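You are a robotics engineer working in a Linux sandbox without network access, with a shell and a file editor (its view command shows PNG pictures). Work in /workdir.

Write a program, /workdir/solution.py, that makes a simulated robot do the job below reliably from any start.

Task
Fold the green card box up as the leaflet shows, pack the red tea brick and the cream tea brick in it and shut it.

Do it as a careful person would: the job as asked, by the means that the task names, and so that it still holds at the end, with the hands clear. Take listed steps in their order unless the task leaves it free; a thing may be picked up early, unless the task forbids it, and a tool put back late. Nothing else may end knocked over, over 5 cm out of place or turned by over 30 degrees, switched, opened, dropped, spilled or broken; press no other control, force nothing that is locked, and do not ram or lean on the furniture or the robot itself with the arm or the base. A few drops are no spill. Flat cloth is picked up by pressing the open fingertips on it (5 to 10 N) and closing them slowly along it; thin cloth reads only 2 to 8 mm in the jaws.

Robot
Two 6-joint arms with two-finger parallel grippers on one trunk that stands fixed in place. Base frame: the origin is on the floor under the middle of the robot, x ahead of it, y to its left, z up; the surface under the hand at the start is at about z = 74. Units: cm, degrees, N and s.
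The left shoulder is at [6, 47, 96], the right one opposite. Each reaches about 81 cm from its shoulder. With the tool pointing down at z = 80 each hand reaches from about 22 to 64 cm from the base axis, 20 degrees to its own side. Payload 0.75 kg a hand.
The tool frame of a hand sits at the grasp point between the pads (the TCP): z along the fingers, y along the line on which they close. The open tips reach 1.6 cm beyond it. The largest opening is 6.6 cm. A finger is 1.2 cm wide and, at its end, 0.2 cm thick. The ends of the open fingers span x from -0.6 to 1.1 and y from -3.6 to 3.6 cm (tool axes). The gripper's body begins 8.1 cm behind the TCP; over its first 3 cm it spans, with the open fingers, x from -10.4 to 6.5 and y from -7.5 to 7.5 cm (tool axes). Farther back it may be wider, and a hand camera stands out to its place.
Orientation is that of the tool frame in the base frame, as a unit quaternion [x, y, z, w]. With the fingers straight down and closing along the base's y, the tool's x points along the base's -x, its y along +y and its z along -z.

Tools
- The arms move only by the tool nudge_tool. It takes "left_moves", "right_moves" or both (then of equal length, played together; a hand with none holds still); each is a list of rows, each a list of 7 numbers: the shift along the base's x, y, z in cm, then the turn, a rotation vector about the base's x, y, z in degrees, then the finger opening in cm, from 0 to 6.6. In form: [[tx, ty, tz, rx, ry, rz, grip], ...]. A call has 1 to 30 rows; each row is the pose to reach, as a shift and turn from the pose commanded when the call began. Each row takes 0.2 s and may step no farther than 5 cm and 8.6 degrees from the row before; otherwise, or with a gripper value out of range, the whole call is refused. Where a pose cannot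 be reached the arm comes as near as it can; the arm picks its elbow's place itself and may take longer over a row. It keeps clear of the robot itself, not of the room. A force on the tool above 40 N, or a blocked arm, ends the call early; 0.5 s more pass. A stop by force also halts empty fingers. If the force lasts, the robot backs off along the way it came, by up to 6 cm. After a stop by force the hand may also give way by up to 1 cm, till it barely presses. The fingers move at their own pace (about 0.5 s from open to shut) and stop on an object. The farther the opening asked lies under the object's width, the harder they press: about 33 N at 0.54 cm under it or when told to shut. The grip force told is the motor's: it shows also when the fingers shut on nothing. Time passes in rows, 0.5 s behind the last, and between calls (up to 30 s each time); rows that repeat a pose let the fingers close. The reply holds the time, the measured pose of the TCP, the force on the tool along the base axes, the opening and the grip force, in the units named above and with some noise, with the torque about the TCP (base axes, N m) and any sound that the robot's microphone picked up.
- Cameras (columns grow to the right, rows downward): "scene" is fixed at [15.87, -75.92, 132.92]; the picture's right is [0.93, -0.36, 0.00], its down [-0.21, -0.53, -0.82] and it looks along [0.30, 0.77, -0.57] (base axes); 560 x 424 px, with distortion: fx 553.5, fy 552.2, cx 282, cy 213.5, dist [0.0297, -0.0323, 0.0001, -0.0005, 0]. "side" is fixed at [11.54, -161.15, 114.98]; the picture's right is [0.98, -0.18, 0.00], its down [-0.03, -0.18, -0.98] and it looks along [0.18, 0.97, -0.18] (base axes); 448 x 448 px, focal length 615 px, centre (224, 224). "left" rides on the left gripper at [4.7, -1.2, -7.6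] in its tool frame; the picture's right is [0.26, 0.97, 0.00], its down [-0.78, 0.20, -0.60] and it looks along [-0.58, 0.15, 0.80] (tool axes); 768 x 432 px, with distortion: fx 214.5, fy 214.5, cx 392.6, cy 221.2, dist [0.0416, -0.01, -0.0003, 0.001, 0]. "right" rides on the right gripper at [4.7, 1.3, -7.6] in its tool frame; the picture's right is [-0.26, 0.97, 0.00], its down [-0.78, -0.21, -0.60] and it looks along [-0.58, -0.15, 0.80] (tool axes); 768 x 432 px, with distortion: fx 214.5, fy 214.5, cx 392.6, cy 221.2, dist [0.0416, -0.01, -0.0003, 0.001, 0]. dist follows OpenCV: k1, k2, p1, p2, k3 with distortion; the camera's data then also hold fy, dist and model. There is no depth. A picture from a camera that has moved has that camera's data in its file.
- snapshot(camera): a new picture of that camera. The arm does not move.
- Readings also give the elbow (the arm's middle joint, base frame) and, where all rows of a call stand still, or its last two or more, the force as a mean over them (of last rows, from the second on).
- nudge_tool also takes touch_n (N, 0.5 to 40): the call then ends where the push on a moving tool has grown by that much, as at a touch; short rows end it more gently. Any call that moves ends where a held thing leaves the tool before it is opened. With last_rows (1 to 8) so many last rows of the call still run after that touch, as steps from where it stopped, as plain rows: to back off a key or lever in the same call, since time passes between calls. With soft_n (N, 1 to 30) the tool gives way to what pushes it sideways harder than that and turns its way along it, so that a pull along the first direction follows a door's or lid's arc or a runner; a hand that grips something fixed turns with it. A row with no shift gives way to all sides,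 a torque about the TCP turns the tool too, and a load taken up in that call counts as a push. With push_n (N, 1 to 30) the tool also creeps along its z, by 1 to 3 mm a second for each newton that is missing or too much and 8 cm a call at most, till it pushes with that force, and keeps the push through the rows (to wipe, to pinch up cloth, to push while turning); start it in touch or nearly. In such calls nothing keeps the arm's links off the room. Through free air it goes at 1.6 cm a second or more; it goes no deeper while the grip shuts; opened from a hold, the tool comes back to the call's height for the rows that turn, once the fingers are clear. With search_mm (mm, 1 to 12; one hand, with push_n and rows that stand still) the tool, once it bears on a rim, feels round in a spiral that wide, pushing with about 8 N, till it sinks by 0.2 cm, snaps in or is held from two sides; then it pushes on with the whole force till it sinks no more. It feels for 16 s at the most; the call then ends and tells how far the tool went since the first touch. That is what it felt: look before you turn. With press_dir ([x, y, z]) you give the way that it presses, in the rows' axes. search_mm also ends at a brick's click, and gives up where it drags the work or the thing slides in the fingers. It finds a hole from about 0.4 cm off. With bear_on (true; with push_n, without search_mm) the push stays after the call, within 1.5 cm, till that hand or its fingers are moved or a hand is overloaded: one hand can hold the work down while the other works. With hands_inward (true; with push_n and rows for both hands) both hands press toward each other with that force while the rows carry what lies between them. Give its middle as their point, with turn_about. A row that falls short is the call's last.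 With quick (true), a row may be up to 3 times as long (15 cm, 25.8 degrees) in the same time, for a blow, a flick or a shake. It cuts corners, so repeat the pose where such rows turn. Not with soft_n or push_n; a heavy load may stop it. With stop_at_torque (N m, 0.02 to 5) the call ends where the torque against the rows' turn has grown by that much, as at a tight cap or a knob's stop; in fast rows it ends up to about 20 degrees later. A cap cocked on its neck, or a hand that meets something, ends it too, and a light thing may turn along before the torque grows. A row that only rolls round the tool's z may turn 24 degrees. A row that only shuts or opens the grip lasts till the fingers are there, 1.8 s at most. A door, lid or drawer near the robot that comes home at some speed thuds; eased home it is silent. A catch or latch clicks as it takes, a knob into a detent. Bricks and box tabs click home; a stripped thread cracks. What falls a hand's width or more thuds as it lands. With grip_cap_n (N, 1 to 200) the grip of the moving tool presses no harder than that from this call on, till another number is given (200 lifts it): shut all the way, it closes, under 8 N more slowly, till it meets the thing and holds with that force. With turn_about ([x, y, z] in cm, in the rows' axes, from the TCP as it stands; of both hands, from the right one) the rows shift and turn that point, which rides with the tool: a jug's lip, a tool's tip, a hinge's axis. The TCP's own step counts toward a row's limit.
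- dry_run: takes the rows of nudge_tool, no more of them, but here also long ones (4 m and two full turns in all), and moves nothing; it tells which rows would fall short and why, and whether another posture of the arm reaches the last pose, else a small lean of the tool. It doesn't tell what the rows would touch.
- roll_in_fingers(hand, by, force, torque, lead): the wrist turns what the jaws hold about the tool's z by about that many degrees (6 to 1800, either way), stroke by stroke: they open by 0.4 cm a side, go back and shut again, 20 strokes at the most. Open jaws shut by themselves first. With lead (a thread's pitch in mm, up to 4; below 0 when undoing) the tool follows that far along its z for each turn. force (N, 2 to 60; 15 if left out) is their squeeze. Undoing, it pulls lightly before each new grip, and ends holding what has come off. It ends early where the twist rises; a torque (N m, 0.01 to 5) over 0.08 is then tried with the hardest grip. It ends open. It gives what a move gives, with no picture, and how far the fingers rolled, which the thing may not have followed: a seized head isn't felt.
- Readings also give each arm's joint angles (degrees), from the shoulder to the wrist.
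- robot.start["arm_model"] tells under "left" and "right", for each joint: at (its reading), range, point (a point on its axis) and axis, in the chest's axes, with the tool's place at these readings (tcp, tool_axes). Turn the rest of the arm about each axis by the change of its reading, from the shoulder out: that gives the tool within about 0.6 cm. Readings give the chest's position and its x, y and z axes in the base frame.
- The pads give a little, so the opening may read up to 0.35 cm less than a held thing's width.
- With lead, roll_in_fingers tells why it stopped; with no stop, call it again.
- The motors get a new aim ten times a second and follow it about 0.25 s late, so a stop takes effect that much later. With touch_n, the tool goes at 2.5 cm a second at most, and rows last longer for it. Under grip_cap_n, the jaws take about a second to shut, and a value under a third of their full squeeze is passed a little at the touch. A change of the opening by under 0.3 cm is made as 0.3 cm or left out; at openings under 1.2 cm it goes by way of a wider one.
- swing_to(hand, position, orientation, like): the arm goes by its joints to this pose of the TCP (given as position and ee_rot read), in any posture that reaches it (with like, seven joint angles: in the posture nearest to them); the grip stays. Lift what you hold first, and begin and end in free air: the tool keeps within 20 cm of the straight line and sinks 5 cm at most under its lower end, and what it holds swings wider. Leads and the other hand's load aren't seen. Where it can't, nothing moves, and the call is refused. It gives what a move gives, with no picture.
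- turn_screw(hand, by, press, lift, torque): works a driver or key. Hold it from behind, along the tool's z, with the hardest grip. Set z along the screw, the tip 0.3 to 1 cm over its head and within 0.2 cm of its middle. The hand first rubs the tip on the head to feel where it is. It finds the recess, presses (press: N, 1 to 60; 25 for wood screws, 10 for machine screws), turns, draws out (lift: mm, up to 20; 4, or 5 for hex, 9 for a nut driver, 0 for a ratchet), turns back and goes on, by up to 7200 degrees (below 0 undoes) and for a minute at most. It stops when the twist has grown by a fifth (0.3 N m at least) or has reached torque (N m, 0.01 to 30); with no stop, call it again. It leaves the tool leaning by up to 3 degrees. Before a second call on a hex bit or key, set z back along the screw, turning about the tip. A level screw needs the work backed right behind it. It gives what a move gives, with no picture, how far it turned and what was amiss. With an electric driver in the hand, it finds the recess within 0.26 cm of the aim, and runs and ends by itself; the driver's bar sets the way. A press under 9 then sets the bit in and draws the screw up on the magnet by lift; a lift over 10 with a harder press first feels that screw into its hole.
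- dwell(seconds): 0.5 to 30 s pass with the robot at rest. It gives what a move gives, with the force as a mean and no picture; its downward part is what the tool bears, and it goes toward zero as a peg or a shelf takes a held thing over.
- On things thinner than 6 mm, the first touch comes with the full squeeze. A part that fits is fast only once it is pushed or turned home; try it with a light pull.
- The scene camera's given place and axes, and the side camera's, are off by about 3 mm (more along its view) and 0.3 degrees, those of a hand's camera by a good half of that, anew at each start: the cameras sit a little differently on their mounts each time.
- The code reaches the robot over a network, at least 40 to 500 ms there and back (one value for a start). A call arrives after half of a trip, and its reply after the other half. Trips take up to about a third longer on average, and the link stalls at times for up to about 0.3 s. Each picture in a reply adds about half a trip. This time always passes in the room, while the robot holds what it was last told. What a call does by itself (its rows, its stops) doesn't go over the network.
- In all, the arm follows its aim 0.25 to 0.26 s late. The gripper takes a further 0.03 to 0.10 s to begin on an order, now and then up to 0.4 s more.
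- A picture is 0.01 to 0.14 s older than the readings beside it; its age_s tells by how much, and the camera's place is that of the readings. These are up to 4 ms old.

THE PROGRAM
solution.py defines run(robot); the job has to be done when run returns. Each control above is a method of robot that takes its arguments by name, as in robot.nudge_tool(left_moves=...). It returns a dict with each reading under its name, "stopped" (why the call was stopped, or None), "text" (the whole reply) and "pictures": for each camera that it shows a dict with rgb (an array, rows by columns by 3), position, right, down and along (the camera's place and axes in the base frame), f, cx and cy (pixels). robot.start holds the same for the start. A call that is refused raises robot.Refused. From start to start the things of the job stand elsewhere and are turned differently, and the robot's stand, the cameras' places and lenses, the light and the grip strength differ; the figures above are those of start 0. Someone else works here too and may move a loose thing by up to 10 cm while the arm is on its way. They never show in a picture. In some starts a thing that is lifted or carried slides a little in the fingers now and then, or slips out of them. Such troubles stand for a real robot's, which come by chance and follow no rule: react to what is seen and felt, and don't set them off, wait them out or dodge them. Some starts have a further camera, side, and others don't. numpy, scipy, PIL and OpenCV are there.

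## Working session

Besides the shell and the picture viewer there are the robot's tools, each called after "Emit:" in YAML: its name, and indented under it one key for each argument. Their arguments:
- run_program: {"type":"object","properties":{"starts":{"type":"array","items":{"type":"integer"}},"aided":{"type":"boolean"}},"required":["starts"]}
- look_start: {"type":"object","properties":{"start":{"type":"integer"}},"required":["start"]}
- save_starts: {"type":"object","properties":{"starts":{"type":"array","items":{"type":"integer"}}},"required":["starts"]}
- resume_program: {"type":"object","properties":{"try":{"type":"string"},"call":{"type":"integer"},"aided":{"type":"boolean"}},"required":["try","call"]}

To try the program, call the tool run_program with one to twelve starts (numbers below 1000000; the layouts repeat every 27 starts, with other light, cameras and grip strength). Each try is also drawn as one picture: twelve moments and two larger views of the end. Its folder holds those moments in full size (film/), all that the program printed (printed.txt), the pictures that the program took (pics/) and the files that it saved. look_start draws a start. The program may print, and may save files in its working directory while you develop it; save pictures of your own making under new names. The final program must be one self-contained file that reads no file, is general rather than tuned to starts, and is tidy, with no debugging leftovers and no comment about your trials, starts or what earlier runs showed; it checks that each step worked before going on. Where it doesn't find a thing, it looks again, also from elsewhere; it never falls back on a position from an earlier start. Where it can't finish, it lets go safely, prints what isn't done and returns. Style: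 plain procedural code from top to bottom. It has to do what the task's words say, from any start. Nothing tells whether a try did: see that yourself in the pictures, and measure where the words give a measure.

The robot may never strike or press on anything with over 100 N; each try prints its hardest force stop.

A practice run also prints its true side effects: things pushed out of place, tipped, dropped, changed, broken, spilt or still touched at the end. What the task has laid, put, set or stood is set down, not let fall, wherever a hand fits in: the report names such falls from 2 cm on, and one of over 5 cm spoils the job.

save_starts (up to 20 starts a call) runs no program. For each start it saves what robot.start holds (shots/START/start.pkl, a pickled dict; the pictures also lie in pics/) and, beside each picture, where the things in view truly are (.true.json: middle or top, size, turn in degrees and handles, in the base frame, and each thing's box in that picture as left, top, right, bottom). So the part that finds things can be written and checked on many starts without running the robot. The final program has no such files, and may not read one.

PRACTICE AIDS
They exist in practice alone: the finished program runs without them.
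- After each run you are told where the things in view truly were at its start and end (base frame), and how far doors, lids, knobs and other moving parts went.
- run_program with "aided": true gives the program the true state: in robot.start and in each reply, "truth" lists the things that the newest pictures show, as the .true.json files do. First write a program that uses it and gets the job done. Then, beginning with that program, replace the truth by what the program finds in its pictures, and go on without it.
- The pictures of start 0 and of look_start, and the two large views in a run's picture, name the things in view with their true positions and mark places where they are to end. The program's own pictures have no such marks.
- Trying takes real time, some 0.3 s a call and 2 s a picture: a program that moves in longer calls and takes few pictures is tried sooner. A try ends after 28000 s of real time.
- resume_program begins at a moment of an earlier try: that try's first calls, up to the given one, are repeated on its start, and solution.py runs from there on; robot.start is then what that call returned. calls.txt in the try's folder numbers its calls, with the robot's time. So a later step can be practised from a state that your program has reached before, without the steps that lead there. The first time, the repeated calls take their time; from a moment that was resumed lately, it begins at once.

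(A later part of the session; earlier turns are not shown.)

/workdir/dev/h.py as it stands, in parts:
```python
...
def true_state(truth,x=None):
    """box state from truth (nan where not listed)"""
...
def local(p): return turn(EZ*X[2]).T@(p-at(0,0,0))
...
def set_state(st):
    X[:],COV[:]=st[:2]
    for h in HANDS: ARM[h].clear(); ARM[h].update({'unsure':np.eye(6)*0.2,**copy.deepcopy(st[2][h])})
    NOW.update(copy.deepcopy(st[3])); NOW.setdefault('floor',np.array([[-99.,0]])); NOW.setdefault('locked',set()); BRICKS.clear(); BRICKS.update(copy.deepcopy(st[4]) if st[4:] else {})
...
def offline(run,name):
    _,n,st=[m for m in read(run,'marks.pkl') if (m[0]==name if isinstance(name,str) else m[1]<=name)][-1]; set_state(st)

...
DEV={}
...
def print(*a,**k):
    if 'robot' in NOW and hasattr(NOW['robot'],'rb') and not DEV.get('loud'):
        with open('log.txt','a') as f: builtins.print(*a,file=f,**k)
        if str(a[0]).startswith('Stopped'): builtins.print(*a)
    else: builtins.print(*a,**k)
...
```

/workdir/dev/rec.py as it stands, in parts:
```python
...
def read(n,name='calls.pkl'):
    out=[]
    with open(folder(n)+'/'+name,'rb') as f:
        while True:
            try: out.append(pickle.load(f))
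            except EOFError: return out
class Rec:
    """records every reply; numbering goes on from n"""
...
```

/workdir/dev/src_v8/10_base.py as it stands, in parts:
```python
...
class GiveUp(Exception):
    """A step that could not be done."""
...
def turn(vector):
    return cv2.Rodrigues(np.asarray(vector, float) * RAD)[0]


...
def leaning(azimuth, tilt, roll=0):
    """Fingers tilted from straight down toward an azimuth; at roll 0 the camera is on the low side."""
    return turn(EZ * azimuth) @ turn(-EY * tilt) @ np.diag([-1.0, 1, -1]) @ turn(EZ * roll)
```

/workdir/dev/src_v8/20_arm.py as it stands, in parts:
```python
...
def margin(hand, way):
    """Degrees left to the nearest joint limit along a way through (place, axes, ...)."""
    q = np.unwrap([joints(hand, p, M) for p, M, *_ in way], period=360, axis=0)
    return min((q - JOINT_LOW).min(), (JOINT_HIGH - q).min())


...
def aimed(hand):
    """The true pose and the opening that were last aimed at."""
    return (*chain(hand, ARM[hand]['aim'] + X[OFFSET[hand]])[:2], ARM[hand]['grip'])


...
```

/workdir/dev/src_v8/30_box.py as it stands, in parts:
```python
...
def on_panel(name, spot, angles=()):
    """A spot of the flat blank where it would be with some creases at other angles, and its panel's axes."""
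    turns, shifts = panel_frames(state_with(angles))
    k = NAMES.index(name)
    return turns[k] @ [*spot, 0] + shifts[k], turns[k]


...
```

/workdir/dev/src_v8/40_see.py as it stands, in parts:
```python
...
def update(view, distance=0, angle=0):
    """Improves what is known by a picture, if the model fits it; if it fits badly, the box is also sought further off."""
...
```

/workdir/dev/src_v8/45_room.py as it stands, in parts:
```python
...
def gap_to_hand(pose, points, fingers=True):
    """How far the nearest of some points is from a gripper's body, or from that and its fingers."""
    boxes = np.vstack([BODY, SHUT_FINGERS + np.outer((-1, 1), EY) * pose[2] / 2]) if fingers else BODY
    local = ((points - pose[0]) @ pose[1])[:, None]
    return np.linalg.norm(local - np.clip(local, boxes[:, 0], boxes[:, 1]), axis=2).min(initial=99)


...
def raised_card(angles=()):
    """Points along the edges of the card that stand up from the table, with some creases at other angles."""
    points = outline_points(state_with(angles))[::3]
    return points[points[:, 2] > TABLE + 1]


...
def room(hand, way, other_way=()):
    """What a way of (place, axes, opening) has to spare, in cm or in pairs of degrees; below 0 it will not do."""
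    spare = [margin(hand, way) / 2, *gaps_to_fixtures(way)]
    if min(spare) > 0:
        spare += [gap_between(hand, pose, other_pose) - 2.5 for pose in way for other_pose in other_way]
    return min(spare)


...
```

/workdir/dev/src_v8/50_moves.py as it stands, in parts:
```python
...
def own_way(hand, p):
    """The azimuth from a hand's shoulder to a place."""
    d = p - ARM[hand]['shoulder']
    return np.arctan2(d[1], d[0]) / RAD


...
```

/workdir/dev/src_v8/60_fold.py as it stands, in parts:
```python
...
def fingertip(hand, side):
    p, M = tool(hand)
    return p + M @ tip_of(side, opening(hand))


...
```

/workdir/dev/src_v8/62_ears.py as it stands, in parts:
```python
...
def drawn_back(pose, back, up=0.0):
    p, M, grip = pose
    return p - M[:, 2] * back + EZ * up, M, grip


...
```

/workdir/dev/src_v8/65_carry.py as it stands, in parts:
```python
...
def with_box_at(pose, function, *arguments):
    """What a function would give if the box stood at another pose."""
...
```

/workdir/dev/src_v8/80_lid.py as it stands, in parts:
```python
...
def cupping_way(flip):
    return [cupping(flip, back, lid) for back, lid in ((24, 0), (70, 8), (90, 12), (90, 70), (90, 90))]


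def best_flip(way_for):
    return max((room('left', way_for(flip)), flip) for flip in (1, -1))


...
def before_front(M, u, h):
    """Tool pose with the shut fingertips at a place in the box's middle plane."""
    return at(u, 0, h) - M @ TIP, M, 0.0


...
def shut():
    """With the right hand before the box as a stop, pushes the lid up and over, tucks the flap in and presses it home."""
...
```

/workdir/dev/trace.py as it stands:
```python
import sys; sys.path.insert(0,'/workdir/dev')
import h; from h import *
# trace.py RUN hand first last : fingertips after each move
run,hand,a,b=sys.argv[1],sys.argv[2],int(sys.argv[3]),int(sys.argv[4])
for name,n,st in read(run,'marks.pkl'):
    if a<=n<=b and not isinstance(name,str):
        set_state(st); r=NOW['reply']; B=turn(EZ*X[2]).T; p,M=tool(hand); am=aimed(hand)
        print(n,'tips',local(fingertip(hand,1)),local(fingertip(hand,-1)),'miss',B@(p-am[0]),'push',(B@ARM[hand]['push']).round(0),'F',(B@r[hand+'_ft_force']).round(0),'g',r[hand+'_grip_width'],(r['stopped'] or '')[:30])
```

View /workdir/runs/089_start134/film.png

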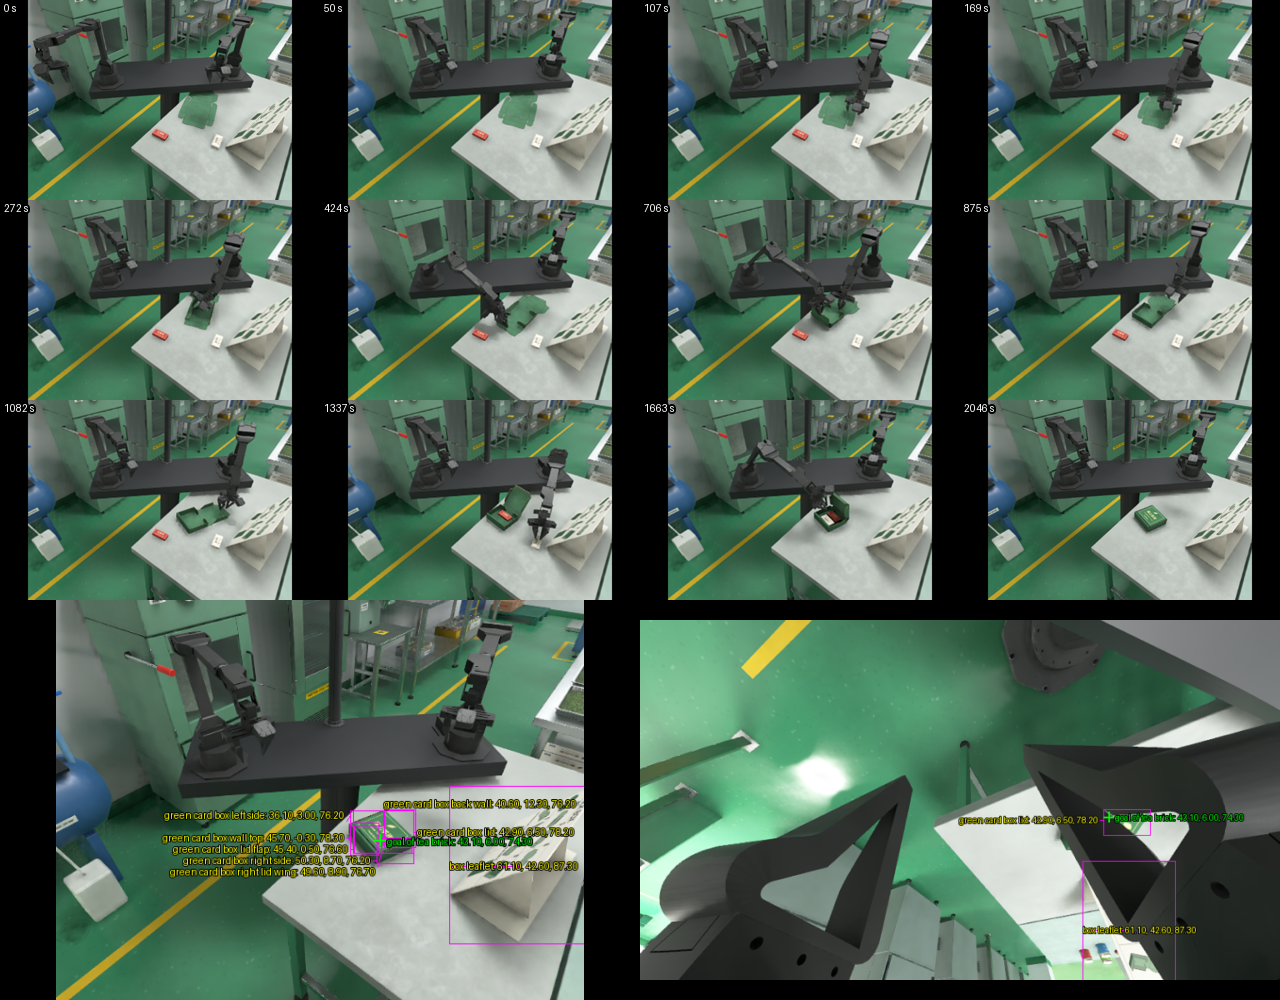

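```bash
cd /workdir; awk '/mark raise the back/{p=1} p' runs/089_start134/log.txt | cut -c1-170; echo; grep -B8 -A8 JAM runs/089_start128/log.txt | cut -c1-150; grep -B2 -A3 MISS runs/089_start123/log.txt | cut -c1-150
```

```text
== mark raise the back wall call 578
slide [ 45.9    6.33 -72.06] -> [ 46.   9. -70.] left side- (1, 0)
#580 l 83/104
#587 l 75/92 at(46.2,8.9,-70)
#590 r 154/167
#595 l 120/131
#603 lift lid g 0.18
#608 l 131/141 back=26
#610 l 165/182
#612 back up
#619 l 174/207 unmet w+ back=51
#621 l 202/257
== mark pack the red brick call 621
#625 brick red 0.92 [ 53.8 -14.9  51. ]
slide [ 46.09   9.13 -70.68] -> [ 42.   1. -55.] left side- (-1, 10)
#628 l 157/176
#635 l 152/165 at(42.3,1.0,-55)
#638 r 166/184
carry red [ 53.85 -14.9   51.  ] -> [40.57  3.37 34.52] right (-1, 10, 0) 1.1
#640 brick red 0.90 [ 53.9 -14.9  51. ]
grasp 4.34
#653 brick red 0.75 [40.6  3.1 34. ]
#655 r 165/197
== mark pack the cream brick call 655
#658 brick cream 0.97 [ 62.6  17.  142. ]
drag cream [ 0 -2  0] left
#665 brick cream 0.98 [ 63.3  14.6 142. ]
slide [ 42.2    1.01 -55.48] -> [ 44.   5. -65.] right side- (1, 0)
#668 r 205/237
#675 r 227/252 at(44.2,5.0,-65)
#678 l 142/176
carry cream [ 63.3  14.6 -38. ] -> [45.07  3.03 24.98] left (-1, 25, -8) 0.8
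#680 brick cream 0.89 [ 63.3  14.6 142. ]
grasp 4.39
#695 brick cream 0.93 [ 45.5   2.8 205. ]
#697 l 145/181 at(44.4,4.4,-64)
== mark shut the lid call 697
#700 r 113/126
#707 l 91/102
#709 back up
stop gave [ 7.91 -0.15  0.32] [ 7.9  -0.13  0.33]
#714 r 99/127 back=89 lid=69 flap=60
#714 beside 68 edge 7.0
#720 pushed [5.9  0.1  7.29]
#725 down [6.52 0.11 5.1 ]
#726 off
#727 r 87/97 unk lid,flap lid=80 flap=82
#736 pressed
see_lid [(-36, array([87., 94.])), (-22, array([86., 78.])), (36, array([46., 59.]))]
#746 l MISS 83/176 unk back,lid,flap back=55 lid=55 flap=70
#748 l 166/180 unmet flap unk flap at(44.0,5.3,-65) back=51 lid=52 w-=92
#750 l 173/268 unmet w+,s- unk flap lid=30
#753 l MISS 132/381 unk flap,w+
#756 l MISS 145/305 unk flap,w+
#759 l MISS 77/263 unk flap,w+
#762 r 81/83 unk flap,w+
#764 r MISS 58/236 unk flap,w+
#766 r MISS 124/251 unk flap,w+
#769 r MISS 41/190 unk flap,w+
#772 r MISS 108/317 unk flap,w+
#775 r MISS 3/43 unk flap,w+
#781 l 72/129 unmet flap unk flap,w+
#783 l 158/212 unk w+ back=63 lid=37
#785 l 157/218 w+=91
#789 back up
stop gave [ 7.8  -0.23  0.25] [ 7.79 -0.23  0.24]
#794 r 80/90 back=89 lid=76 flap=60
#796 r 72/84 lid=70
#796 beside 64 edge 6.9
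#802 pushed [ 5.7  -0.19  7.03]
#807 down [ 5.66 -0.77  4.49]
#808 off
#809 r 58/73 unk flap lid=75 flap=82
JAM 809 the lid does not stay shut the flap has not gone in
#815 l 157/177 unk flap back=50 lid=49
#817 l 163/182 unmet flap unk flap
#820 l 255/287 unk flap lid=47
#823 l 227/247 unk flap flap=78
#826 l 150/170 unmet flap unk flap
#829 r 83/85 unk flap
#831 r 276/361 unmet w+ flap=61
#833 r 255/271 unk w+
#836 r 200/246 w+=94
#842 l 111/119
#844 back up
stop gave [ 7.68 -0.01  0.41] [ 7.7  -0.01  0.4 ]
#850 r 85/90 at(43.6,5.7,-67) back=89 lid=78
#852 r 79/86 lid=71
#852 beside 61 edge 6.8
#858 pushed [ 5.65 -0.2   7.13]
#863 down [ 5.32 -0.94  4.45]
#864 off
#865 r 60/72 lid=79 flap=83
#872 pressed
see_lid [(146, array([86., 94.])), (150, array([86., 86.])), (-12, array([68., 56.]))]
#882 l 166/198 back=86 lid=86 flap=75
#885 l 139/164
#888 r 56/86 unmet lid
#890 r 164/216 lid=91
#896 l 130/145
#898 back up
stop gave [ 7.85 -0.16  0.24] [ 7.84 -0.16  0.24]
#904 r 84/104 unmet s- back=89 flap=62
#906 r 83/100 unmet s-
#908 r 82/102 unmet s-
#910 r 80/99 unmet s-
#910 beside 47 edge 2.0
#916 pushed [ 4.42 -0.92  5.76]
#921 down [ 4.64 -1.55  4.31]
#922 off
#923 r 71/76 unk flap flap=82
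#930 pressed
see_lid [(153, array([86., 94.])), (150, array([86., 86.])), (-4, array([68., 56.]))]
#940 l 153/153 back=86 lid=94 flap=85

slide [ 36.97   8.26 -76.56] -> [ 40.  13. -50.] left side+ (1, 0)
#100 l 80/91
#107 l 82/100 at(39.9,12.9,-50)
#109 l 139/172
#123 prise side- rest 0 a 1.2 lean -3.6 span 5.35 got (5.1, -0.29)->3.62 f 17.6
#128 l 133/165 s-=17
#134 prise side- rest 17 a 1.8 lean -1.4 span 5.80 got (5.68, -0.17)->4.22 f 7.0
#139 l 133/142 at(41.0,13.5,-50) s-=39
JAM 143 the side- is not up stopped in row 2 (left hand): the force on the tool passed its limit at 40 N (the readings are from after the stop); the c
#148 l 181/202 at(41.7,13.9,-50)
#151 brick red 0.74 [ 41.2 -22.3 306. ]
#153 brick cream 0.93 [ 55.4 -25.1 246. ]
#156 l 131/144
#161 prise side- rest 38 a 2.4 lean -1.4 span 5.68 got (5.0, -0.15)->2.79 f 0.0
#166 l 133/142 s-=60
#168 l 160/168
#170 l 130/140
#134 bend side+ rest 37 g 1.69 f 11.9 tips [-0.26  6.66  1.48] [-0.29  8.08  2.4 ] want 150
#139 l 89/147 unmet s- s+=95
#141 l MISS 42/118 unk s-
#143 l 162/264 at(37.3,10.9,-51) s-=73
#145 l 122/125 s+=56 s-=77
#147 l 118/121
```

```bash
cd /workdir; python3 dev/trace.py 89_128 left 130 147 | cut -c1-190; grep -c " ear " runs/089_start123/log.txt; grep -A2 " ear " runs/089_start123/log.txt | cut -c1-120
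```

```text
130 tips [ 0.05 -5.78  2.29] [  0.02 -12.31   2.16] miss [ 0.04  0.02 -0.09] push [0. 0. 0.] F [1. 1. 1.] g 6.53 
131 tips [-0.27 -5.74  0.15] [ -0.29 -12.26  -0.05] miss [-0.26  0.06 -0.14] push [ 0.  0. -4.] F [-2. -1.  5.] g 6.53 
132 tips [-0.25 -5.72  0.15] [ -0.26 -12.26  -0.07] miss [-0.24  0.07 -0.15] push [  0.   0. -18.] F [-2.  0. 21.] g 6.54 
133 tips [-0.26 -5.74  0.13] [ -0.28 -11.42  -0.03] miss [-0.26  0.03 -0.15] push [  0.   3. -18.] F [ 1. -3. 14.] g 5.68 
134 tips [-0.22 -5.92  0.37] [-0.26 -9.05  3.19] miss [-0.22 -0.13 -0.01] push [  0.   3. -18.] F [-7. -4. 21.] g 4.22 
135 tips [-0.18 -6.29  0.31] [-0.19 -9.42  3.14] miss [-0.17 -0.37 -0.09] push [ 0.  0. -8.] F [-1.  0.  8.] g 4.22 
136 tips [-0.1  -6.15  0.27] [ -0.08 -11.45   3.33] miss [-0.08 -0.2  -0.12] push [ 0.  0. -4.] F [3. 1. 5.] g 6.12 
137 tips [ 0.04 -6.08  0.88] [  0.02 -11.44   3.93] miss [ 0.03 -0.17 -0.01] push [0. 0. 0.] F [-1.  1. -4.] g 6.17 
138 tips [ 0.08 -4.89  6.27] [  0.05 -11.37   6.27] miss [ 0.06 -0.19 -0.  ] push [0. 0. 0.] F [-4. -1. -0.] g 6.48 
140 tips [ 0.06 -5.14  4.18] [  0.03 -11.59   4.75] miss [ 0.04 -0.09 -0.11] push [0. 0. 0.] F [-0.  1.  2.] g 6.48 
141 tips [-0.26 -5.11  0.16] [ -0.29 -11.57   0.72] miss [-0.26 -0.07 -0.14] push [ 0.  0. -3.] F [ 1. -0.  3.] g 6.48 
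142 tips [-0.24 -5.1   0.15] [ -0.28 -11.52   0.7 ] miss [-0.25 -0.04 -0.15] push [  0.   0. -14.] F [ 1. -0. 16.] g 6.44 
143 tips [-0.26 -6.4   0.16] [ -0.31 -10.49   0.56] miss [0. 0. 0.] push [0. 0. 0.] F [-0. -1.  0.] g 4.11 stopped in row 2 (left hand): 
144 tips [-0.25 -5.99  0.13] [ -0.3  -11.26   0.65] miss [ 0.01 -0.18  0.03] push [0. 0. 0.] F [-0. -0.  2.] g 5.3 
145 tips [-0.34 -5.32  6.86] [ -0.38 -10.6    7.32] miss [-0.1  -0.02 -0.25] push [0. 0. 0.] F [-0. -0. -2.] g 5.3 
146 tips [-22.72   6.46  25.17] [-20.62   0.2   25.13] miss [-0.05  0.05 -0.11] push [0. 0. 0.] F [ 4. -0.  1.] g 6.6 
147 tips [-3.21 -4.32 13.26] [ -3.47 -10.91  13.25] miss [-0.2   0.15 -0.28] push [0. 0. 0.] F [-5.  1. -1.] g 6.6 
6
#171 ear front ear+ got 0.2->0.26 want 147
#178 l 77/106 fe+=80
#183 l 52/77
#187 ear front ear+ got 0.2->0.24 want 147
#194 l 79/108 at(36.5,10.9,-49)
#197 r 113/120
--
#206 ear back ear+ got 0.2->0.2 want 147
#213 l 92/113 fe+=83 be+=89
slide [ 36.48  10.57 -49.26] -> [ 42.  13. -50.] left side- (-1, 0)
--
#234 ear back ear- got 0.2->0.2 want 147
#241 l 143/178 be-=89
#245 l 106/118
--
#255 ear front ear- got 0.2->0.29 want 147
#262 r 169/211 fe-=80
#265 l 93/119
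--
#273 ear front ear- got 0.2->0.2 want 147
#280 r 182/230 fe-=83
== mark make the front wall call 280
```

```bash
cd /workdir; python3 dev/show.py 89_134 right,left 697 714 727 746 794 809 850 865 882 -s 0.62 -c 3; python3 dev/trace.py 89_134 right 711 737 | cut -c1-150
```

```text
[697, 714, 727, 746, 794, 809, 850, 865, 882]
711 tips [ 7.9  -0.12  0.33] [ 7.9  -0.12  0.33] miss [ 0.26 -0.19 -0.08] push [  0.   0. -11.] F [ 2.  1. 14.] g 0.0 
712 tips [7.82 0.04 0.53] [7.82 0.04 0.53] miss [ 0.17 -0.04  0.13] push [0. 0. 0.] F [ 2.  1. -1.] g 0.0 
713 tips [9.52 0.19 7.63] [9.52 0.19 7.63] miss [0.02 0.19 0.03] push [0. 0. 0.] F [-1.  1. -2.] g 0.0 
715 tips [9.18 0.16 7.77] [9.18 0.16 7.77] miss [0.01 0.21 0.18] push [0. 0. 0.] F [ 0.  1. -2.] g 0.0 
716 tips [7.58 0.07 8.  ] [7.58 0.07 8.  ] miss [-0.01  0.07  0.03] push [-1. -0. -1.] F [ 2. -6.  1.] g 0.0 
717 tips [7.54 0.08 8.01] [7.54 0.08 8.01] miss [-0.05  0.08  0.04] push [-1. -0. -1.] F [ 3. -7.  2.] g 0.0 
718 tips [6.39 0.   7.69] [6.39 0.   7.69] miss [-0.39  0.    0.11] push [-4. -0. -1.] F [ 3. -5.  1.] g 0.0 
719 tips [6.35 0.01 7.69] [6.35 0.01 7.69] miss [-0.43  0.01  0.11] push [-4. -0. -1.] F [ 3. -6.  2.] g 0.0 
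720 tips [5.9  0.1  7.29] [5.9  0.1  7.29] miss [-0.18  0.1   0.11] push [-5.  0. -1.] F [ 5. -6.  3.] g 0.0 
721 tips [ 5.89 -0.09  5.95] [ 5.89 -0.09  5.95] miss [-0.2  -0.09 -0.05] push [-5.  0. -3.] F [4. 3. 5.] g 0.0 
722 tips [ 5.95 -0.06  5.94] [ 5.95 -0.06  5.94] miss [-0.14 -0.06 -0.07] push [-5.  0. -3.] F [5. 1. 6.] g 0.0 
723 tips [ 5.94 -0.02  5.93] [ 5.94 -0.02  5.93] miss [-0.14 -0.02  0.72] push [-5.  0. -3.] F [ 7. -3. 10.] g 0.0 
724 tips [6.5  0.12 5.15] [6.5  0.12 5.15] miss [ 0.41  0.11 -0.05] push [-5.  0. -3.] F [6. 2. 5.] g 0.0 
725 tips [6.52 0.11 5.1 ] [6.52 0.11 5.1 ] miss [ 0.42  0.11 -0.1 ] push [-5.  0. -3.] F [6. 0. 4.] g 0.0 
726 tips [ 8.   -0.12  5.84] [ 8.   -0.12  5.84] miss [ 0.01 -0.11 -0.16] push [0. 0. 0.] F [-2.  7. -2.] g 0.0 
728 tips [10.4  -0.04  5.37] [10.4  -0.04  5.37] miss [-0.1  -0.05 -0.13] push [0. 0. 0.] F [-1.  7. -3.] g 0.0 
729 tips [8.12 0.19 1.29] [8.12 0.19 1.29] miss [ 0.52  0.18 -0.01] push [0. 0. 0.] F [ 2. -7.  2.] g 0.0 
730 tips [8.07 0.02 1.08] [8.07 0.02 1.08] miss [ 0.46  0.02 -0.21] push [0. 0. 0.] F [ 4. -8.  2.] g 0.0 
731 tips [8.06 0.02 1.11] [8.06 0.02 1.11] miss [ 0.45  0.01 -0.19] push [0. 0. 0.] F [ 5. -4. -1.] g 0.0 
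732 tips [7.91 0.04 1.12] [7.91 0.04 1.12] miss [ 0.31  0.05 -0.17] push [0. 0. 0.] F [ 5. -9. -1.] g 0.0 
733 tips [ 7.64 -0.1   0.27] [ 7.64 -0.1   0.27] miss [ 0.04 -0.1  -0.13] push [  0.   0. -11.] F [ 6. -2. 13.] g 0.0 
734 tips [ 7.64 -0.1   0.27] [ 7.64 -0.1   0.27] miss [ 0.04 -0.1  -0.13] push [  0.   0. -11.] F [ 5. -2. 10.] g 0.0 
735 tips [ 7.66 -0.09  0.25] [ 7.66 -0.09  0.25] miss [ 0.06 -0.08 -0.15] push [  0.   0. -11.] F [ 5. -1. 10.] g 0.0 
736 tips [ 7.66 -0.09  0.25] [ 7.66 -0.09  0.25] miss [ 0.06 -0.08 -0.15] push [  0.   0. -11.] F [ 5. -2. 10.] g 0.0 
```

View /workdir/v.png

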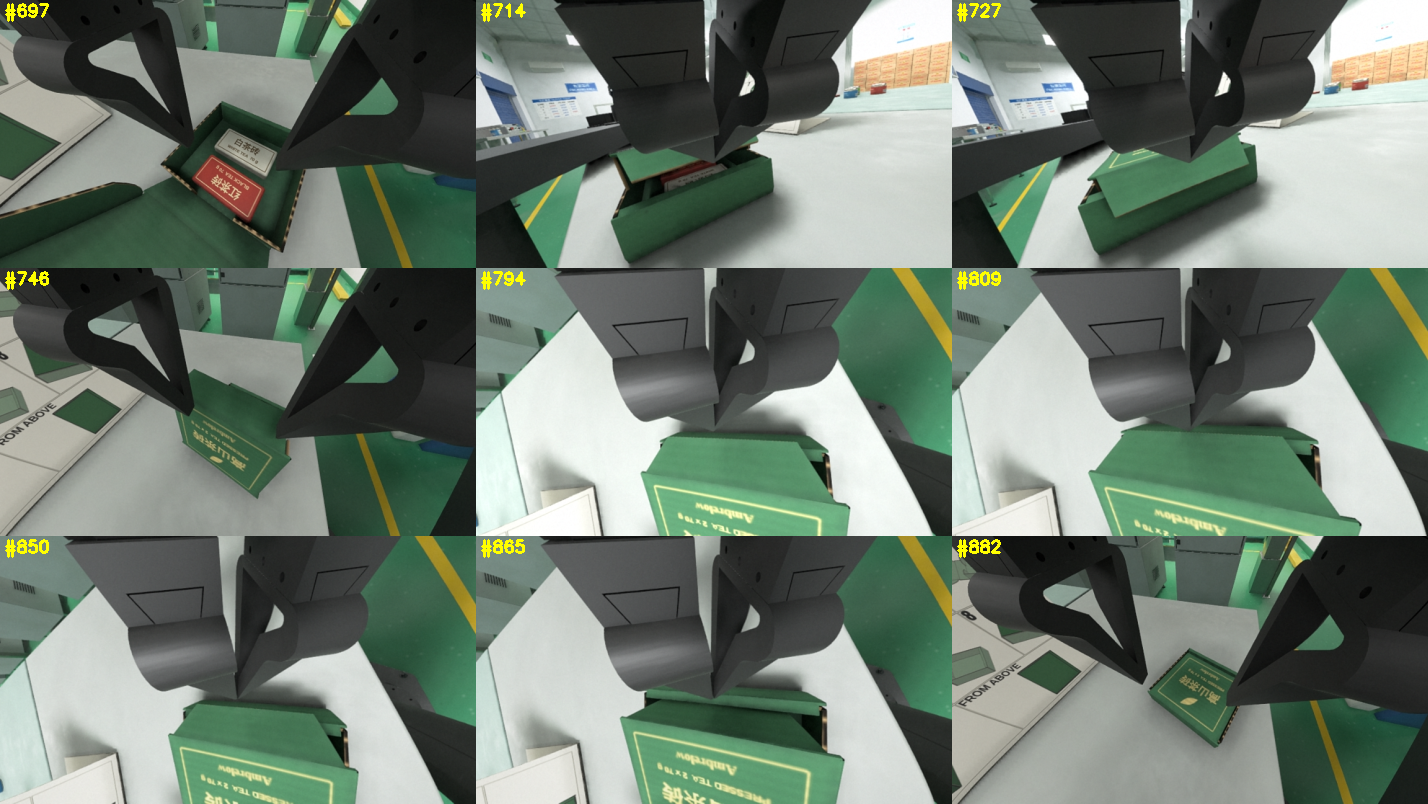

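```bash
cd /workdir; cat > dev/shuts.py <<'EOF'
import sys,re,glob; sys.path.insert(0,'/workdir/dev')
import h; from h import *
for pre in sys.argv[1:]:
  for d in sorted(glob.glob(f'/workdir/runs/{pre}_start*')):
    run=str(int(pre))+'_'+d.split('start')[1]; L=open(d+'/log.txt').read().split('== mark shut')
    if len(L)<2: continue
    marks={n:st for name,n,st in read(run,'marks.pkl') if not isinstance(name,str)}
    for m in re.finditer(r'#(\d+) beside (\d+) edge (\S+)(.*)\n#(\d+) pushed (\[.*?\]).*\n#\d+ down (\[.*?\]).*\n#\d+ off(.*)\n(.*)',L[1]):
        set_state(marks[max(k for k in marks if k<=int(m[5]))]); B=turn(EZ*X[2]).T; M=B@aimed('right')[1]
        print(run,X[:3].round(0),'z',M[:,2].round(1),'x',M[:,0].round(1),m[2],m[3],m[4],m[6],m[7],m[8],m[9][5:45])
EOF
python3 dev/shuts.py 080 086 089 | sed 's/  */ /g' | cut -c1-200
```

```text
80_54 [ 44. 7. -70.] z [-0.6 0.2 -0.7] x [-0.7 -0.5 0.5] 68 6.8 is 91/68/64 [ 5.64 -0.28 7.23] [ 5.34 -1.1 4.32] is 86/86/90 r 61/68 unk flap back=86 lid=86 flap=90[
80_56 [ 44. 7. -70.] z [-0.6 0.2 -0.7] x [-0.8 -0.5 0.5] 68 6.7 is 91/69/62 [ 5.74 -0.12 7.19] [ 5.37 -0.76 4.69] is 86/84/90 r 71/77 unk flap back=86 lid=84 flap=90[
80_58 [ 44. 7. -70.] z [-0.6 0.2 -0.7] x [-0.7 -0.5 0.5] 68 6.0 is 91/72/62 [ 5.74 -0.31 6.08] [ 5.3 -0.91 4.26] is 86/84/90 r 59/72 unk flap back=86 lid=84 flap=90[
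80_59 [ 44. 7. -70.] z [-0.6 0.2 -0.7] x [-0.7 -0.5 0.5] 73 6.2 is 91/71/64 [ 5.57 -0.37 6.42] [ 5.37 -0.92 4.45] is 86/87/90 r 64/72 unk flap back=86 lid=87 flap=90[
80_62 [ 44. 7. -70.] z [-0.6 0.2 -0.7] x [-0.7 -0.5 0.5] 68 6.1 is 91/71/64 [ 5.71 -0.3 6.42] [ 5.37 -1.04 4.32] is 86/85/90 r 66/76 unk flap back=86 lid=85 flap=90[
80_63 [ 44. 7. -70.] z [-0.6 0.2 -0.7] x [-0.7 -0.5 0.5] 66 6.9 is 90/69/61 [ 5.63 -0.23 7.27] [ 5.39 -0.84 4.42] is 85/81/90 r 63/69 d(0.5,0.1,0.8) back=85 lid=81 fl
80_67 [ 44. 6. -71.] z [-0.6 0.2 -0.7] x [-0.7 -0.5 0.5] 68 6.6 is 91/69/62 [ 5.71 -0.38 6.67] [ 5.41 -0.94 4.35] is 86/85/90 r 64/72 unk flap at(44.1,6.3,-71) back=8
80_68 [ 44. 6. -71.] z [-0.6 0.2 -0.7] x [-0.7 -0.5 0.5] 71 6.6 is 91/69/69 [ 5.26 -0.52 6.77] [ 5.22 -0.97 4.45] is 86/84/90 r 60/69 unk flap at(44.3,5.4,-72) back=
86_65 [ 44. 7. -70.] z [-0.6 0.2 -0.7] x [-0.7 -0.5 0.5] 65 6.4 is 89/71/63 [ 5.73 -0.22 6.84] [ 5.49 -0.83 4.73] is 86/84/90 r 69/76 unk flap back=86 lid=84 flap=90[
86_66 [ 44. 6. -70.] z [-0.6 0.2 -0.7] x [-0.7 -0.5 0.5] 68 6.3 is 91/71/60 [ 5.62 -0.19 6.62] [ 5.38 -0.94 4.39] is 86/83/90 r 59/70 unk flap back=86 lid=84 flap=90[
86_70 [ 44. 7. -70.] z [-0.6 0.2 -0.7] x [-0.7 -0.5 0.5] 68 6.6 is 91/69/64 [ 5.59 -0.09 7.08] [ 5.45 -1.1 4.46] is 86/85/90 r 64/72 unk flap back=86 lid=85 flap=90[
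86_72 [ 44. 6. -70.] z [-0.6 0.2 -0.7] x [-0.7 -0.5 0.5] 68 6.5 is 91/70/62 [ 5.75 -0.32 6.93] [ 5.46 -1.19 4.34] is 86/84/90 r 67/78 unk flap at(44.0,6.0,-70) back=8
86_73 [ 44. 7. -71.] z [-0.6 0.2 -0.7] x [-0.7 -0.5 0.5] 65 6.5 is 90/70/64 [ 5.59 -0.31 6.6 ] [ 5.3 -0.8 4.49] is 86/83/90 r 71/79 back=86 lid=83 flap=90[81]
86_76 [ 44. 7. -71.] z [-0.6 0.2 -0.7] x [-0.7 -0.5 0.5] 68 6.6 is 90/70/64 [ 5.67 -0.16 6.77] [ 5.43 -0.94 4.41] is 86/84/90 r 65/72 back=86 lid=84 flap=90[82]
86_77 [ 44. 9. -75.] z [-0.6 0.2 -0.7] x [ 0.7 -0.2 -0.7] 68 6.2 is 90/70/59 [ 5.76 -0.17 6.56] [ 5.68 -0.92 4.43] is 86/84/90 r 86/102 unk flap back=86 lid=84[81] fla
89_100 [ 44. 9. -76.] z [-0.7 0.2 -0.7] x [ 0.7 -0.2 -0.7] 68 6.6 [ 5.67 -0.17 6.98] [ 5.67 -0.62 4.69] r 128/142 unk flap lid=81 flap=82
89_103 [ 44. 6. -70.] z [-0.6 0.2 -0.7] x [-0.7 -0.5 0.5] 68 6.4 [ 5.63 -0.28 6.57] [ 5.4 -0.84 4.44] r 58/64 back=86 lid=82 flap=85
89_106 [ 44. 6. -70.] z [-0.6 0.2 -0.7] x [-0.7 -0.5 0.5] 73 6.5 [ 5.71 -0.12 6.61] [ 5.6 -0.84 4.47] r 62/67 unk flap lid=85 flap=82
89_109 [ 44. 6. -71.] z [-0.6 0.2 -0.7] x [-0.7 -0.5 0.5] 71 6.4 [ 5.68 -0.15 6.77] [ 5.5 -0.8 4.48] r 61/66 unk flap back=87 lid=85 flap=82
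89_112 [ 44. 7. -71.] z [-0.6 0.2 -0.7] x [-0.7 -0.5 0.5] 64 6.5 [ 5.64 -0.22 6.8 ] [ 5.38 -1.06 4.38] r 67/69 back=86 lid=80 flap=88
89_115 [ 44. 9. -71.] z [-0.6 0.2 -0.7] x [-0.7 -0.5 0.5] 70 6.3 [5.94 0.08 6.98] [ 5.63 -0.64 4.64] r 73/80 unk flap back=87 lid=84 flap=83
89_120 [ 44. 7. -70.] z [-0.6 0.2 -0.7] x [-0.7 -0.5 0.5] 68 6.4 [5.8 0.07 6.93] [ 5.5 -0.69 4.68] r 64/76 unk flap back=87 lid=83 flap=82
89_123 [ 44. 7. -70.] z [-0.6 0.2 -0.7] x [-0.7 -0.5 0.5] 68 6.7 [ 5.73 -0.28 6.99] [ 5.4 -0.93 4.59] r 61/67 back=87 lid=82 flap=83
89_125 [ 44. 9. -76.] z [-0.6 0.2 -0.7] x [ 0.7 -0.2 -0.7] 68 6.2 [ 5.86 -0.13 6.6 ] [ 5.75 -0.84 4.5 ] r 111/129 unk flap lid=83 flap=84
89_128 [ 44. 8. -76.] z [-0.6 0.2 -0.7] x [ 0.7 -0.2 -0.7] 68 6.2 [ 5.96 -0.21 6.57] [ 5.97 -0.54 4.72] r 124/141 unk flap lid=83 flap=82
89_129 [ 44. 7. -70.] z [-0.6 0.2 -0.7] x [-0.7 -0.5 0.5] 65 6.4 [ 5.8 -0.22 6.6 ] [ 5.46 -0.96 4.36] r 70/78 back=86 lid=80 flap=85
89_134 [ 44. 4. -64.] z [-0.7 0.1 -0.7] x [ 0.7 -0.1 -0.7] 68 7.0 [5.9 0.1 7.29] [6.52 0.11 5.1 ] r 87/97 unk lid,flap lid=80 flap=82
89_134 [ 44. 6. -65.] z [-0.6 0.3 -0.7] x [-0.8 -0.4 0.5] 64 6.9 [ 5.7 -0.19 7.03] [ 5.66 -0.77 4.49] r 58/73 unk flap lid=75 flap=82
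89_134 [ 44. 6. -67.] z [-0.6 0.3 -0.7] x [-0.8 -0.4 0.5] 61 6.8 [ 5.65 -0.2 7.13] [ 5.32 -0.94 4.45] r 60/72 lid=79 flap=83
89_134 [ 44. 6. -69.] z [-0.6 0.3 -0.7] x [-0.8 -0.4 0.5] 47 2.0 [ 4.42 -0.92 5.76] [ 4.64 -1.55 4.31] r 71/76 unk flap flap=82
```

```bash
cd /workdir; grep -h -A1 " bend " runs/08[069]_*/log.txt | awk '/ bend /{ if ($5<47) {p=1; printf "%s", $0} else p=0; next} p{print "  =>", $0; p=0}' | sed 's/  */ /g' | cut -c1-190; echo; grep -h -A1 "prise" runs/08[069]_*/log.txt | awk '/prise/{ if ($5>=36) {p=1; printf "%s %s ->", $3, $5} else p=0; next} p{print $NF; p=0}' | tr '\n' ';'
```

```text
#76 bend side+ rest 39 g 1.45 f 0.1 tips [0.03 5.66 0.47] [0.02 6.87 1.28] want 150 is 123 => #81 l 99/107 at(44.9,11.5,77) s+=72
#76 bend side+ rest 38 g 1.36 f 0.0 tips [-0.12 5.72 0.34] [-0.13 6.85 1.09] want 150 is 111 => #81 l 98/104 at(44.6,13.5,61) s+=64
#160 bend side- rest 37 g 1.33 f 0.0 tips [-0.25 -6.86 0.33] [-0.27 -7.98 1.04] want 150 is 100 => #165 l 110/124 at(42.8,15.0,-50) s-=58
#706 bend wing+ rest 38 g 1.98 f 13.7 tips [-18.3 5.01 0.94] [-18.35 6.81 1.77] want 163 is 60 => #711 l 168/186 at(39.6,4.5,-43)
#516 bend wing- rest 42 g 1.5 f 0.1 tips [-18.57 -4.63 0.19] [-18.58 -6. 0.8 ] want 163 is 155 => #521 l 50/87 w-=93
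#441 bend wing+ rest 45 g 1.76 f 1.0 tips [-18.86 4.13 0.13] [-18.88 5.77 0.77] want 163 is 146 => #446 l 146/168 w+=87
#579 bend wing- rest 41 g 1.44 f 0.3 tips [-18.69 -4.52 0.12] [-18.69 -5.84 0.7 ] want 163 is 157 => #584 l 80/107 w-=94
#143 bend side- rest 38 g 1.41 f 0.0 tips [-0.1 -6.17 0.34] [-0.12 -7.36 1.1 ] want 150 is 110 => #148 l 119/129 at(42.1,14.4,-49) s-=64
#475 bend wing- rest 43 g 1.63 f 3.4 tips [-18.47 -4.53 0.33] [-18.49 -6.04 0.96] want 163 is 144 => #480 l 55/55 w-=86
#455 bend wing+ rest 46 g 1.66 f 1.1 tips [-18.68 4.32 0.26] [-18.7 5.86 0.86] want 163 is 155 => #460 l 146/150 w+=92
#72 bend side+ rest 38 g 1.33 f 0.0 tips [-0.11 5.45 0.41] [-0.12 6.58 1.12] want 150 is 101 => #77 l 99/159 unmet s- d(1.6,2.4,-0.1) s+=56[93]
#391 bend wing+ rest 41 g 1.58 f 3.0 tips [-18.67 4.63 0.33] [-18.69 6.07 0.98] want 163 => #396 l 161/178 at(39.3,4.1,-49) w+=68
#527 bend wing- rest 42 g 1.51 f 0.0 tips [-18.74 -4.51 0.15] [-18.73 -5.9 0.75] want 163 => #532 l 93/102 w-=95
#134 bend side+ rest 37 g 1.69 f 11.9 tips [-0.26 6.66 1.48] [-0.29 8.08 2.4 ] want 150 => #139 l 89/147 unmet s- s+=95
#399 bend wing+ rest 40 g 1.44 f 0.0 tips [-18.47 4.59 0.37] [-18.49 5.91 0.95] want 163 => #404 l 162/167 at(39.6,5.4,-49) w+=92
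#453 bend wing- rest 38 g 1.4 f 0.0 tips [-18.62 -4.73 0.27] [-18.62 -6.01 0.84] want 163 => #458 l 272/298 at(44.7,6.9,-71) w-=91

wing+ 37 ->w+=64;wing+ 38 ->w+=65;side- 38 ->s-=63;side+ 45 ->s+=63;side+ 36 ->s+=60;side- 39 ->s-=60;side- 40 ->s-=60;side+ 37 ->s+=55;side- 37 ->s-=56;side- 37 ->s-=61;side- 38 ->s-=60;wing- 44 ->w-=64;
```

```bash
cd /workdir; python3 - <<'EOF'
import sys,time; sys.path.insert(0,'/workdir/dev')
import h; from h import *
offline('89_134',697)
def table():
    spare, flip = best_flip(cupping_way)
    card = np.vstack([raised_card(dict(back=90, lid=lid)) for lid in range(20, 91, 10)]); out={}
    for skew, tilt, roll in itertools.product((0, 20, 40, 60, 80), (18, 26, 34, 42), (0, 45, -45, 90, -90, 135, -135)):
        M = leaning(own_way('right', at(8, 0, 0)) + skew, tilt, roll)
        way = [before_front(M, 7.7, 0.4), before_front(M, 6.1, 6.8)]
        most = min(1.5, margin('right', way + [drawn_back(way[0], 6)]) / 2 - 1) - 0.005 * tilt
        if most>0: out[skew,tilt,roll]=min(most, gap_to_hand(way[0], card, False) - 1, room('right', way[:1], cupping_way(flip)[3:]))
    return round(spare,1),[(k,round(v,1)) for k,v in sorted(out.items(),key=lambda kv:-kv[1])[:4]]
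for pose in ((44.4,4.4,-64),(44,7,-70),(44,9,-76),(46,9,-70),(44,7,-75),(42,7,-70),(44,5,-70),(44,9,-70),(46,7,-70)):
    print(pose,with_box_at(np.array(pose,float),table))
EOF
```

```text
(44.4, 4.4, -64) (np.float64(1.7), [((60, 42, 0), np.float64(0.5)), ((60, 42, -45), np.float64(0.3)), ((60, 42, 135), np.float64(0.1)), ((60, 42, 45), np.float64(-0.0))])
(44, 7, -70) (np.float64(4.6), [((40, 42, 0), np.float64(0.3)), ((40, 42, 135), np.float64(0.1)), ((40, 42, -45), np.float64(0.0)), ((40, 42, 45), np.float64(-0.5))])
(44, 9, -76) (np.float64(5.2), [((40, 42, 0), np.float64(0.8)), ((40, 42, -45), np.float64(0.4)), ((40, 42, 135), np.float64(0.1)), ((40, 42, -135), np.float64(-0.2))])
(46, 9, -70) (np.float64(5.2), [((40, 42, 0), np.float64(0.3)), ((40, 42, 135), np.float64(0.1)), ((40, 42, -45), np.float64(0.0)), ((40, 42, 45), np.float64(-0.5))])
(44, 7, -75) (np.float64(5.2), [((40, 42, 0), np.float64(0.6)), ((40, 42, -45), np.float64(0.4)), ((40, 42, 135), np.float64(0.1)), ((60, 42, 0), np.float64(0.1))])
(42, 7, -70) (np.float64(3.5), [((60, 42, 0), np.float64(0.9)), ((40, 42, 0), np.float64(0.4)), ((40, 42, -45), np.float64(0.2)), ((40, 42, 135), np.float64(0.1))])
(44, 5, -70) (np.float64(4.4), [((60, 42, 0), np.float64(1.1)), ((40, 42, 0), np.float64(0.2)), ((40, 42, 135), np.float64(0.1)), ((60, 42, -45), np.float64(0.1))])
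(44, 9, -70) (np.float64(4.8), [((40, 42, 0), np.float64(0.3)), ((40, 42, -45), np.float64(0.2)), ((40, 42, 135), np.float64(0.1)), ((40, 42, -135), np.float64(-0.5))])
(46, 7, -70) (np.float64(5.2), [((40, 42, 0), np.float64(0.2)), ((40, 42, 135), np.float64(0.1)), ((40, 42, -45), np.float64(-0.1)), ((40, 42, 45), np.float64(-0.6))])
```

```bash
cd /workdir; cat > dev/exp_tuck.py <<'EOF'
import sys; sys.path.insert(0,'/workdir/dev')
import h
from h import *
_go=h.go
def spy(hand,*a,**k):
    _go(hand,*a,**k)
    if h.NOW.get('spy'):
        r=NOW['robot'].snapshot(camera='right'); t=true_state(r['truth'])[0]; s=X.copy(); s[:17]=np.where(np.isnan(t),X[:17],t); own=X.copy(); X[:]=s
        e=local(on_panel('flap',(-27,0))[0]); f=local(fingertip('right',0)); X[:]=own
        h.print(f"   {hand[0]} back/lid/flap",np.array([t[ANGLE[n]] for n in ('back','lid','flap')]).round(0),'edge',e[::2].round(1),'tip',f[::2].round(1))
_tuck=h.tuck_flap
def tuck(*a):
    h.NOW['spy']=True
    try: return _tuck(*a)
    finally: h.NOW['spy']=False
h.go=spy; h.tuck_flap=tuck
EOF
cat > solution.py <<'EOF'
import sys; sys.path.insert(0,'/workdir/dev')
import h, exp_tuck
def once():
    try: h.shut()
    except h.Jam as j: h.print('JAM',j)
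    raise h.GiveUp('end')
def run(robot):
    h.DEV.update(resume=('89_134',697),then=once,loud=True)
    try: h.run(h.Rec(robot))
    except h.GiveUp: pass
EOF
```

```text
(no output)
```

Emit:
resume_program:
  try: "089_start134"
  call: 697
  aided: true

```text
start 134: the program ran to its end; ended at 1520 s after 64 calls; force stops 0; side effects: none; picture: runs/090_start134/film.png
truly, at the start (base frame, cm): green card box middle [34.7, 14.0, 74.1], turned 62.0 degrees; tea brick middle [53.5, -14.7, 74.8], turned 51.0 degrees; green card box inside top [34.5, 14.0, 74.3], turned 62.0 degrees; tea brick middle [62.1, 17.1, 74.8], turned 142.0 degrees; green card box right side middle [39.3, 22.5, 74.1], turned to 0.0 degrees (shut 90.0, open 0.0); green card box right back ear middle [31.5, 26.7, 74.1], turned to 0.0 degrees (shut 90.0, open 0.0); green card box back wall middle [26.8, 18.2, 74.1], turned to -0.0 degrees (shut 90.0, open 0.0); green card box right front ear middle [47.4, 18.1, 74.1], turned to -0.0 degrees (shut 90.0, open 0.0); green card box front wall middle [42.6, 9.7, 74.1], turned to -0.0 degrees (shut 90.0, open 0.0); green card box right lid wing middle [23.3, 30.1, 74.1], turned to 0.0 degrees (shut 90.0, open 0.0); green card box wall top middle [44.7, 8.5, 74.1], turned to 0.0 degrees (shut 90.0, open 0.0); green card box lid middle [19.4, 22.3, 74.1], turned to 0.0 degrees (shut 90.0, open 0.0); green card box left side middle [30.1, 5.4, 74.1], turned to 0.0 degrees (shut 90.0, open 0.0); green card box left back ear middle [22.3, 9.7, 74.1], turned to 0.0 degrees (shut 90.0, open 0.0); green card box inner wall middle [46.8, 7.4, 74.1], turned to 0.0 degrees (shut 90.0, open 0.0); green card box left front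 ear middle [38.1, 1.1, 74.1], turned to -0.0 degrees (shut 90.0, open 0.0)
truly, at the end (base frame, cm): green card box middle [43.6, 4.5, 74.1], turned 26.0 degrees; tea brick middle [41.8, 7.8, 75.1], turned 24.0 degrees; green card box inside top [43.5, 4.7, 74.3], turned 26.0 degrees; tea brick middle [44.6, 2.8, 75.1], turned -155.0 degrees; green card box lid middle [43.3, 5.2, 78.0], turned to 95.0 degrees (shut 90.0, open 0.0); green card box back wall middle [40.6, 10.8, 76.2], turned to 87.1 degrees (shut 90.0, open 0.0); green card box left back ear middle [35.9, 8.2, 76.2], turned to 89.3 degrees (shut 90.0, open 0.0); green card box right back ear middle [45.5, 12.8, 76.2], turned to 89.3 degrees (shut 90.0, open 0.0); green card box left lid wing middle [37.0, 1.9, 76.5], turned to 93.1 degrees (shut 90.0, open 0.0); green card box left side middle [36.7, 1.2, 76.2], turned to 89.6 degrees (shut 90.0, open 0.0); green card box right lid wing middle [49.8, 8.1, 76.5], turned to 94.1 degrees (shut 90.0, open 0.0); green card box wall top middle [46.5, -1.4, 78.3], turned to 80.7 degrees (shut 90.0, open 0.0); green card box right side middle [50.5, 7.9, 76.2], turned to 89.6 degrees (shut 90.0, open 0.0); green card box inner wall middle [46.3, -1.1, 76.3], turned to 98.1 degrees (shut 90.0, open 0.0); green card box front wall middle [46.6, -1.7, 76.2], turned to 89.4 degrees (shut 90.0, open 0.0); green card box left front ear middle [41.9, -3.6, 76.2], turned to 89.5 degrees (shut 90.0, open 0.0)
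truly, parts that move: green card box right side turns from 90 (shut) to 0 (open) degrees: 0 at the start, 0 to 137.1 on the way, 89.6 at the end; green card box right back ear turns from 90 (shut) to 0 (open) degrees: 0 at the start, -5.9 to 146.1 on the way, 89.3 at the end; green card box back wall turns from 90 (shut) to 0 (open) degrees: -0 at the start, -1 to 90.7 on the way, 87.1 at the end; green card box right front ear turns from 90 (shut) to 0 (open) degrees: -0 at the start, -5.9 to 146.3 on the way, 89.5 at the end; green card box front wall turns from 90 (shut) to 0 (open) degrees: -0 at the start, -2.7 to 93.8 on the way, 89.4 at the end; green card box right lid wing turns from 90 (shut) to 0 (open) degrees: 0 at the start, 0 to 158.7 on the way, 94.1 at the end; green card box wall top turns from 90 (shut) to 0 (open) degrees: 0 at the start, -0.2 to 104.7 on the way, 80.7 at the end; green card box lid turns from 90 (shut) to 0 (open) degrees: 0 at the start, -0.4 to 95 on the way, 95 at the end
#700 r 110/122 d(0.6,-0.1,-0.4) at(44.4,4.4,-64) front=89 top=80[83] inner=98 back=46[49] lid=5[0] flap=50 s+=89 fe+=90 be+=87 s-=89 fe-=90 be-=87
#705 l 87/100 flap=50[53] w+=95[98]
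#708 back up is 91/15/nan
stop gave [ 7.89 -0.17  0.3 ] [ 7.87 -0.18  0.3 ]
   r back/lid/flap [91. 71. 50.] edge [8.  6.6] tip [7.9 0.6]
#715 r 100/133 back=91 lid=70 flap=50[60] be+=90[87] be-=90[86] w-=94
#716 beside 68 edge 6.4 is 91/70/50
   l back/lid/flap [91. 68. 50.] edge [7.9 7.5] tip [9.4 7.7]
   r back/lid/flap [91. 67. 62.] edge [7.4 7.2] tip [7.9 7.2]
   l back/lid/flap [90. 67. 62.] edge [7.4 7.2] tip [7.8 7.2]
   r back/lid/flap [89. 68. 82.] edge [6.5 6.5] tip [6.9 6.9]
   l back/lid/flap [89. 68. 82.] edge [6.4 6.5] tip [6.8 6.9]
   r back/lid/flap [84. 76. 85.] edge [6.1 5.6] tip [6.3 6.7]
#729 pushed [ 5.77 -0.04  6.72] is 84/76/85
   r back/lid/flap [85. 76. 98.] edge [5.4 5.4] tip [6.2 5.4]
   l back/lid/flap [ 85.  80. 102.] edge [5.2 4.4] tip [6.1 5.3]
   r back/lid/flap [ 85.  80. 104.] edge [5.2 4.3] tip [6.1 4.7]
   l back/lid/flap [ 86.  81. 109.] edge [5.  3.9] tip [6.  4.6]
   l back/lid/flap [ 86.  83. 111.] edge [4.8 3.6] tip [6.  4.6]
#740 down [ 5.57 -0.49  4.58] is 86/83/110
   r back/lid/flap [86. 88. 89.] edge [5.9 2.2] tip [8.2 5.7]
#743 off is 86/89/89
#744 r 86/101 unk flap back=86[89] lid=89[86] flap=89[82]
#751 pressed is 90/94/87
see_lid [(146, array([87., 94.])), (151, array([87., 86.])), (-10, array([67., 55.]))]
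#761 l 167/199 lid=95[86] flap=84[75]
```

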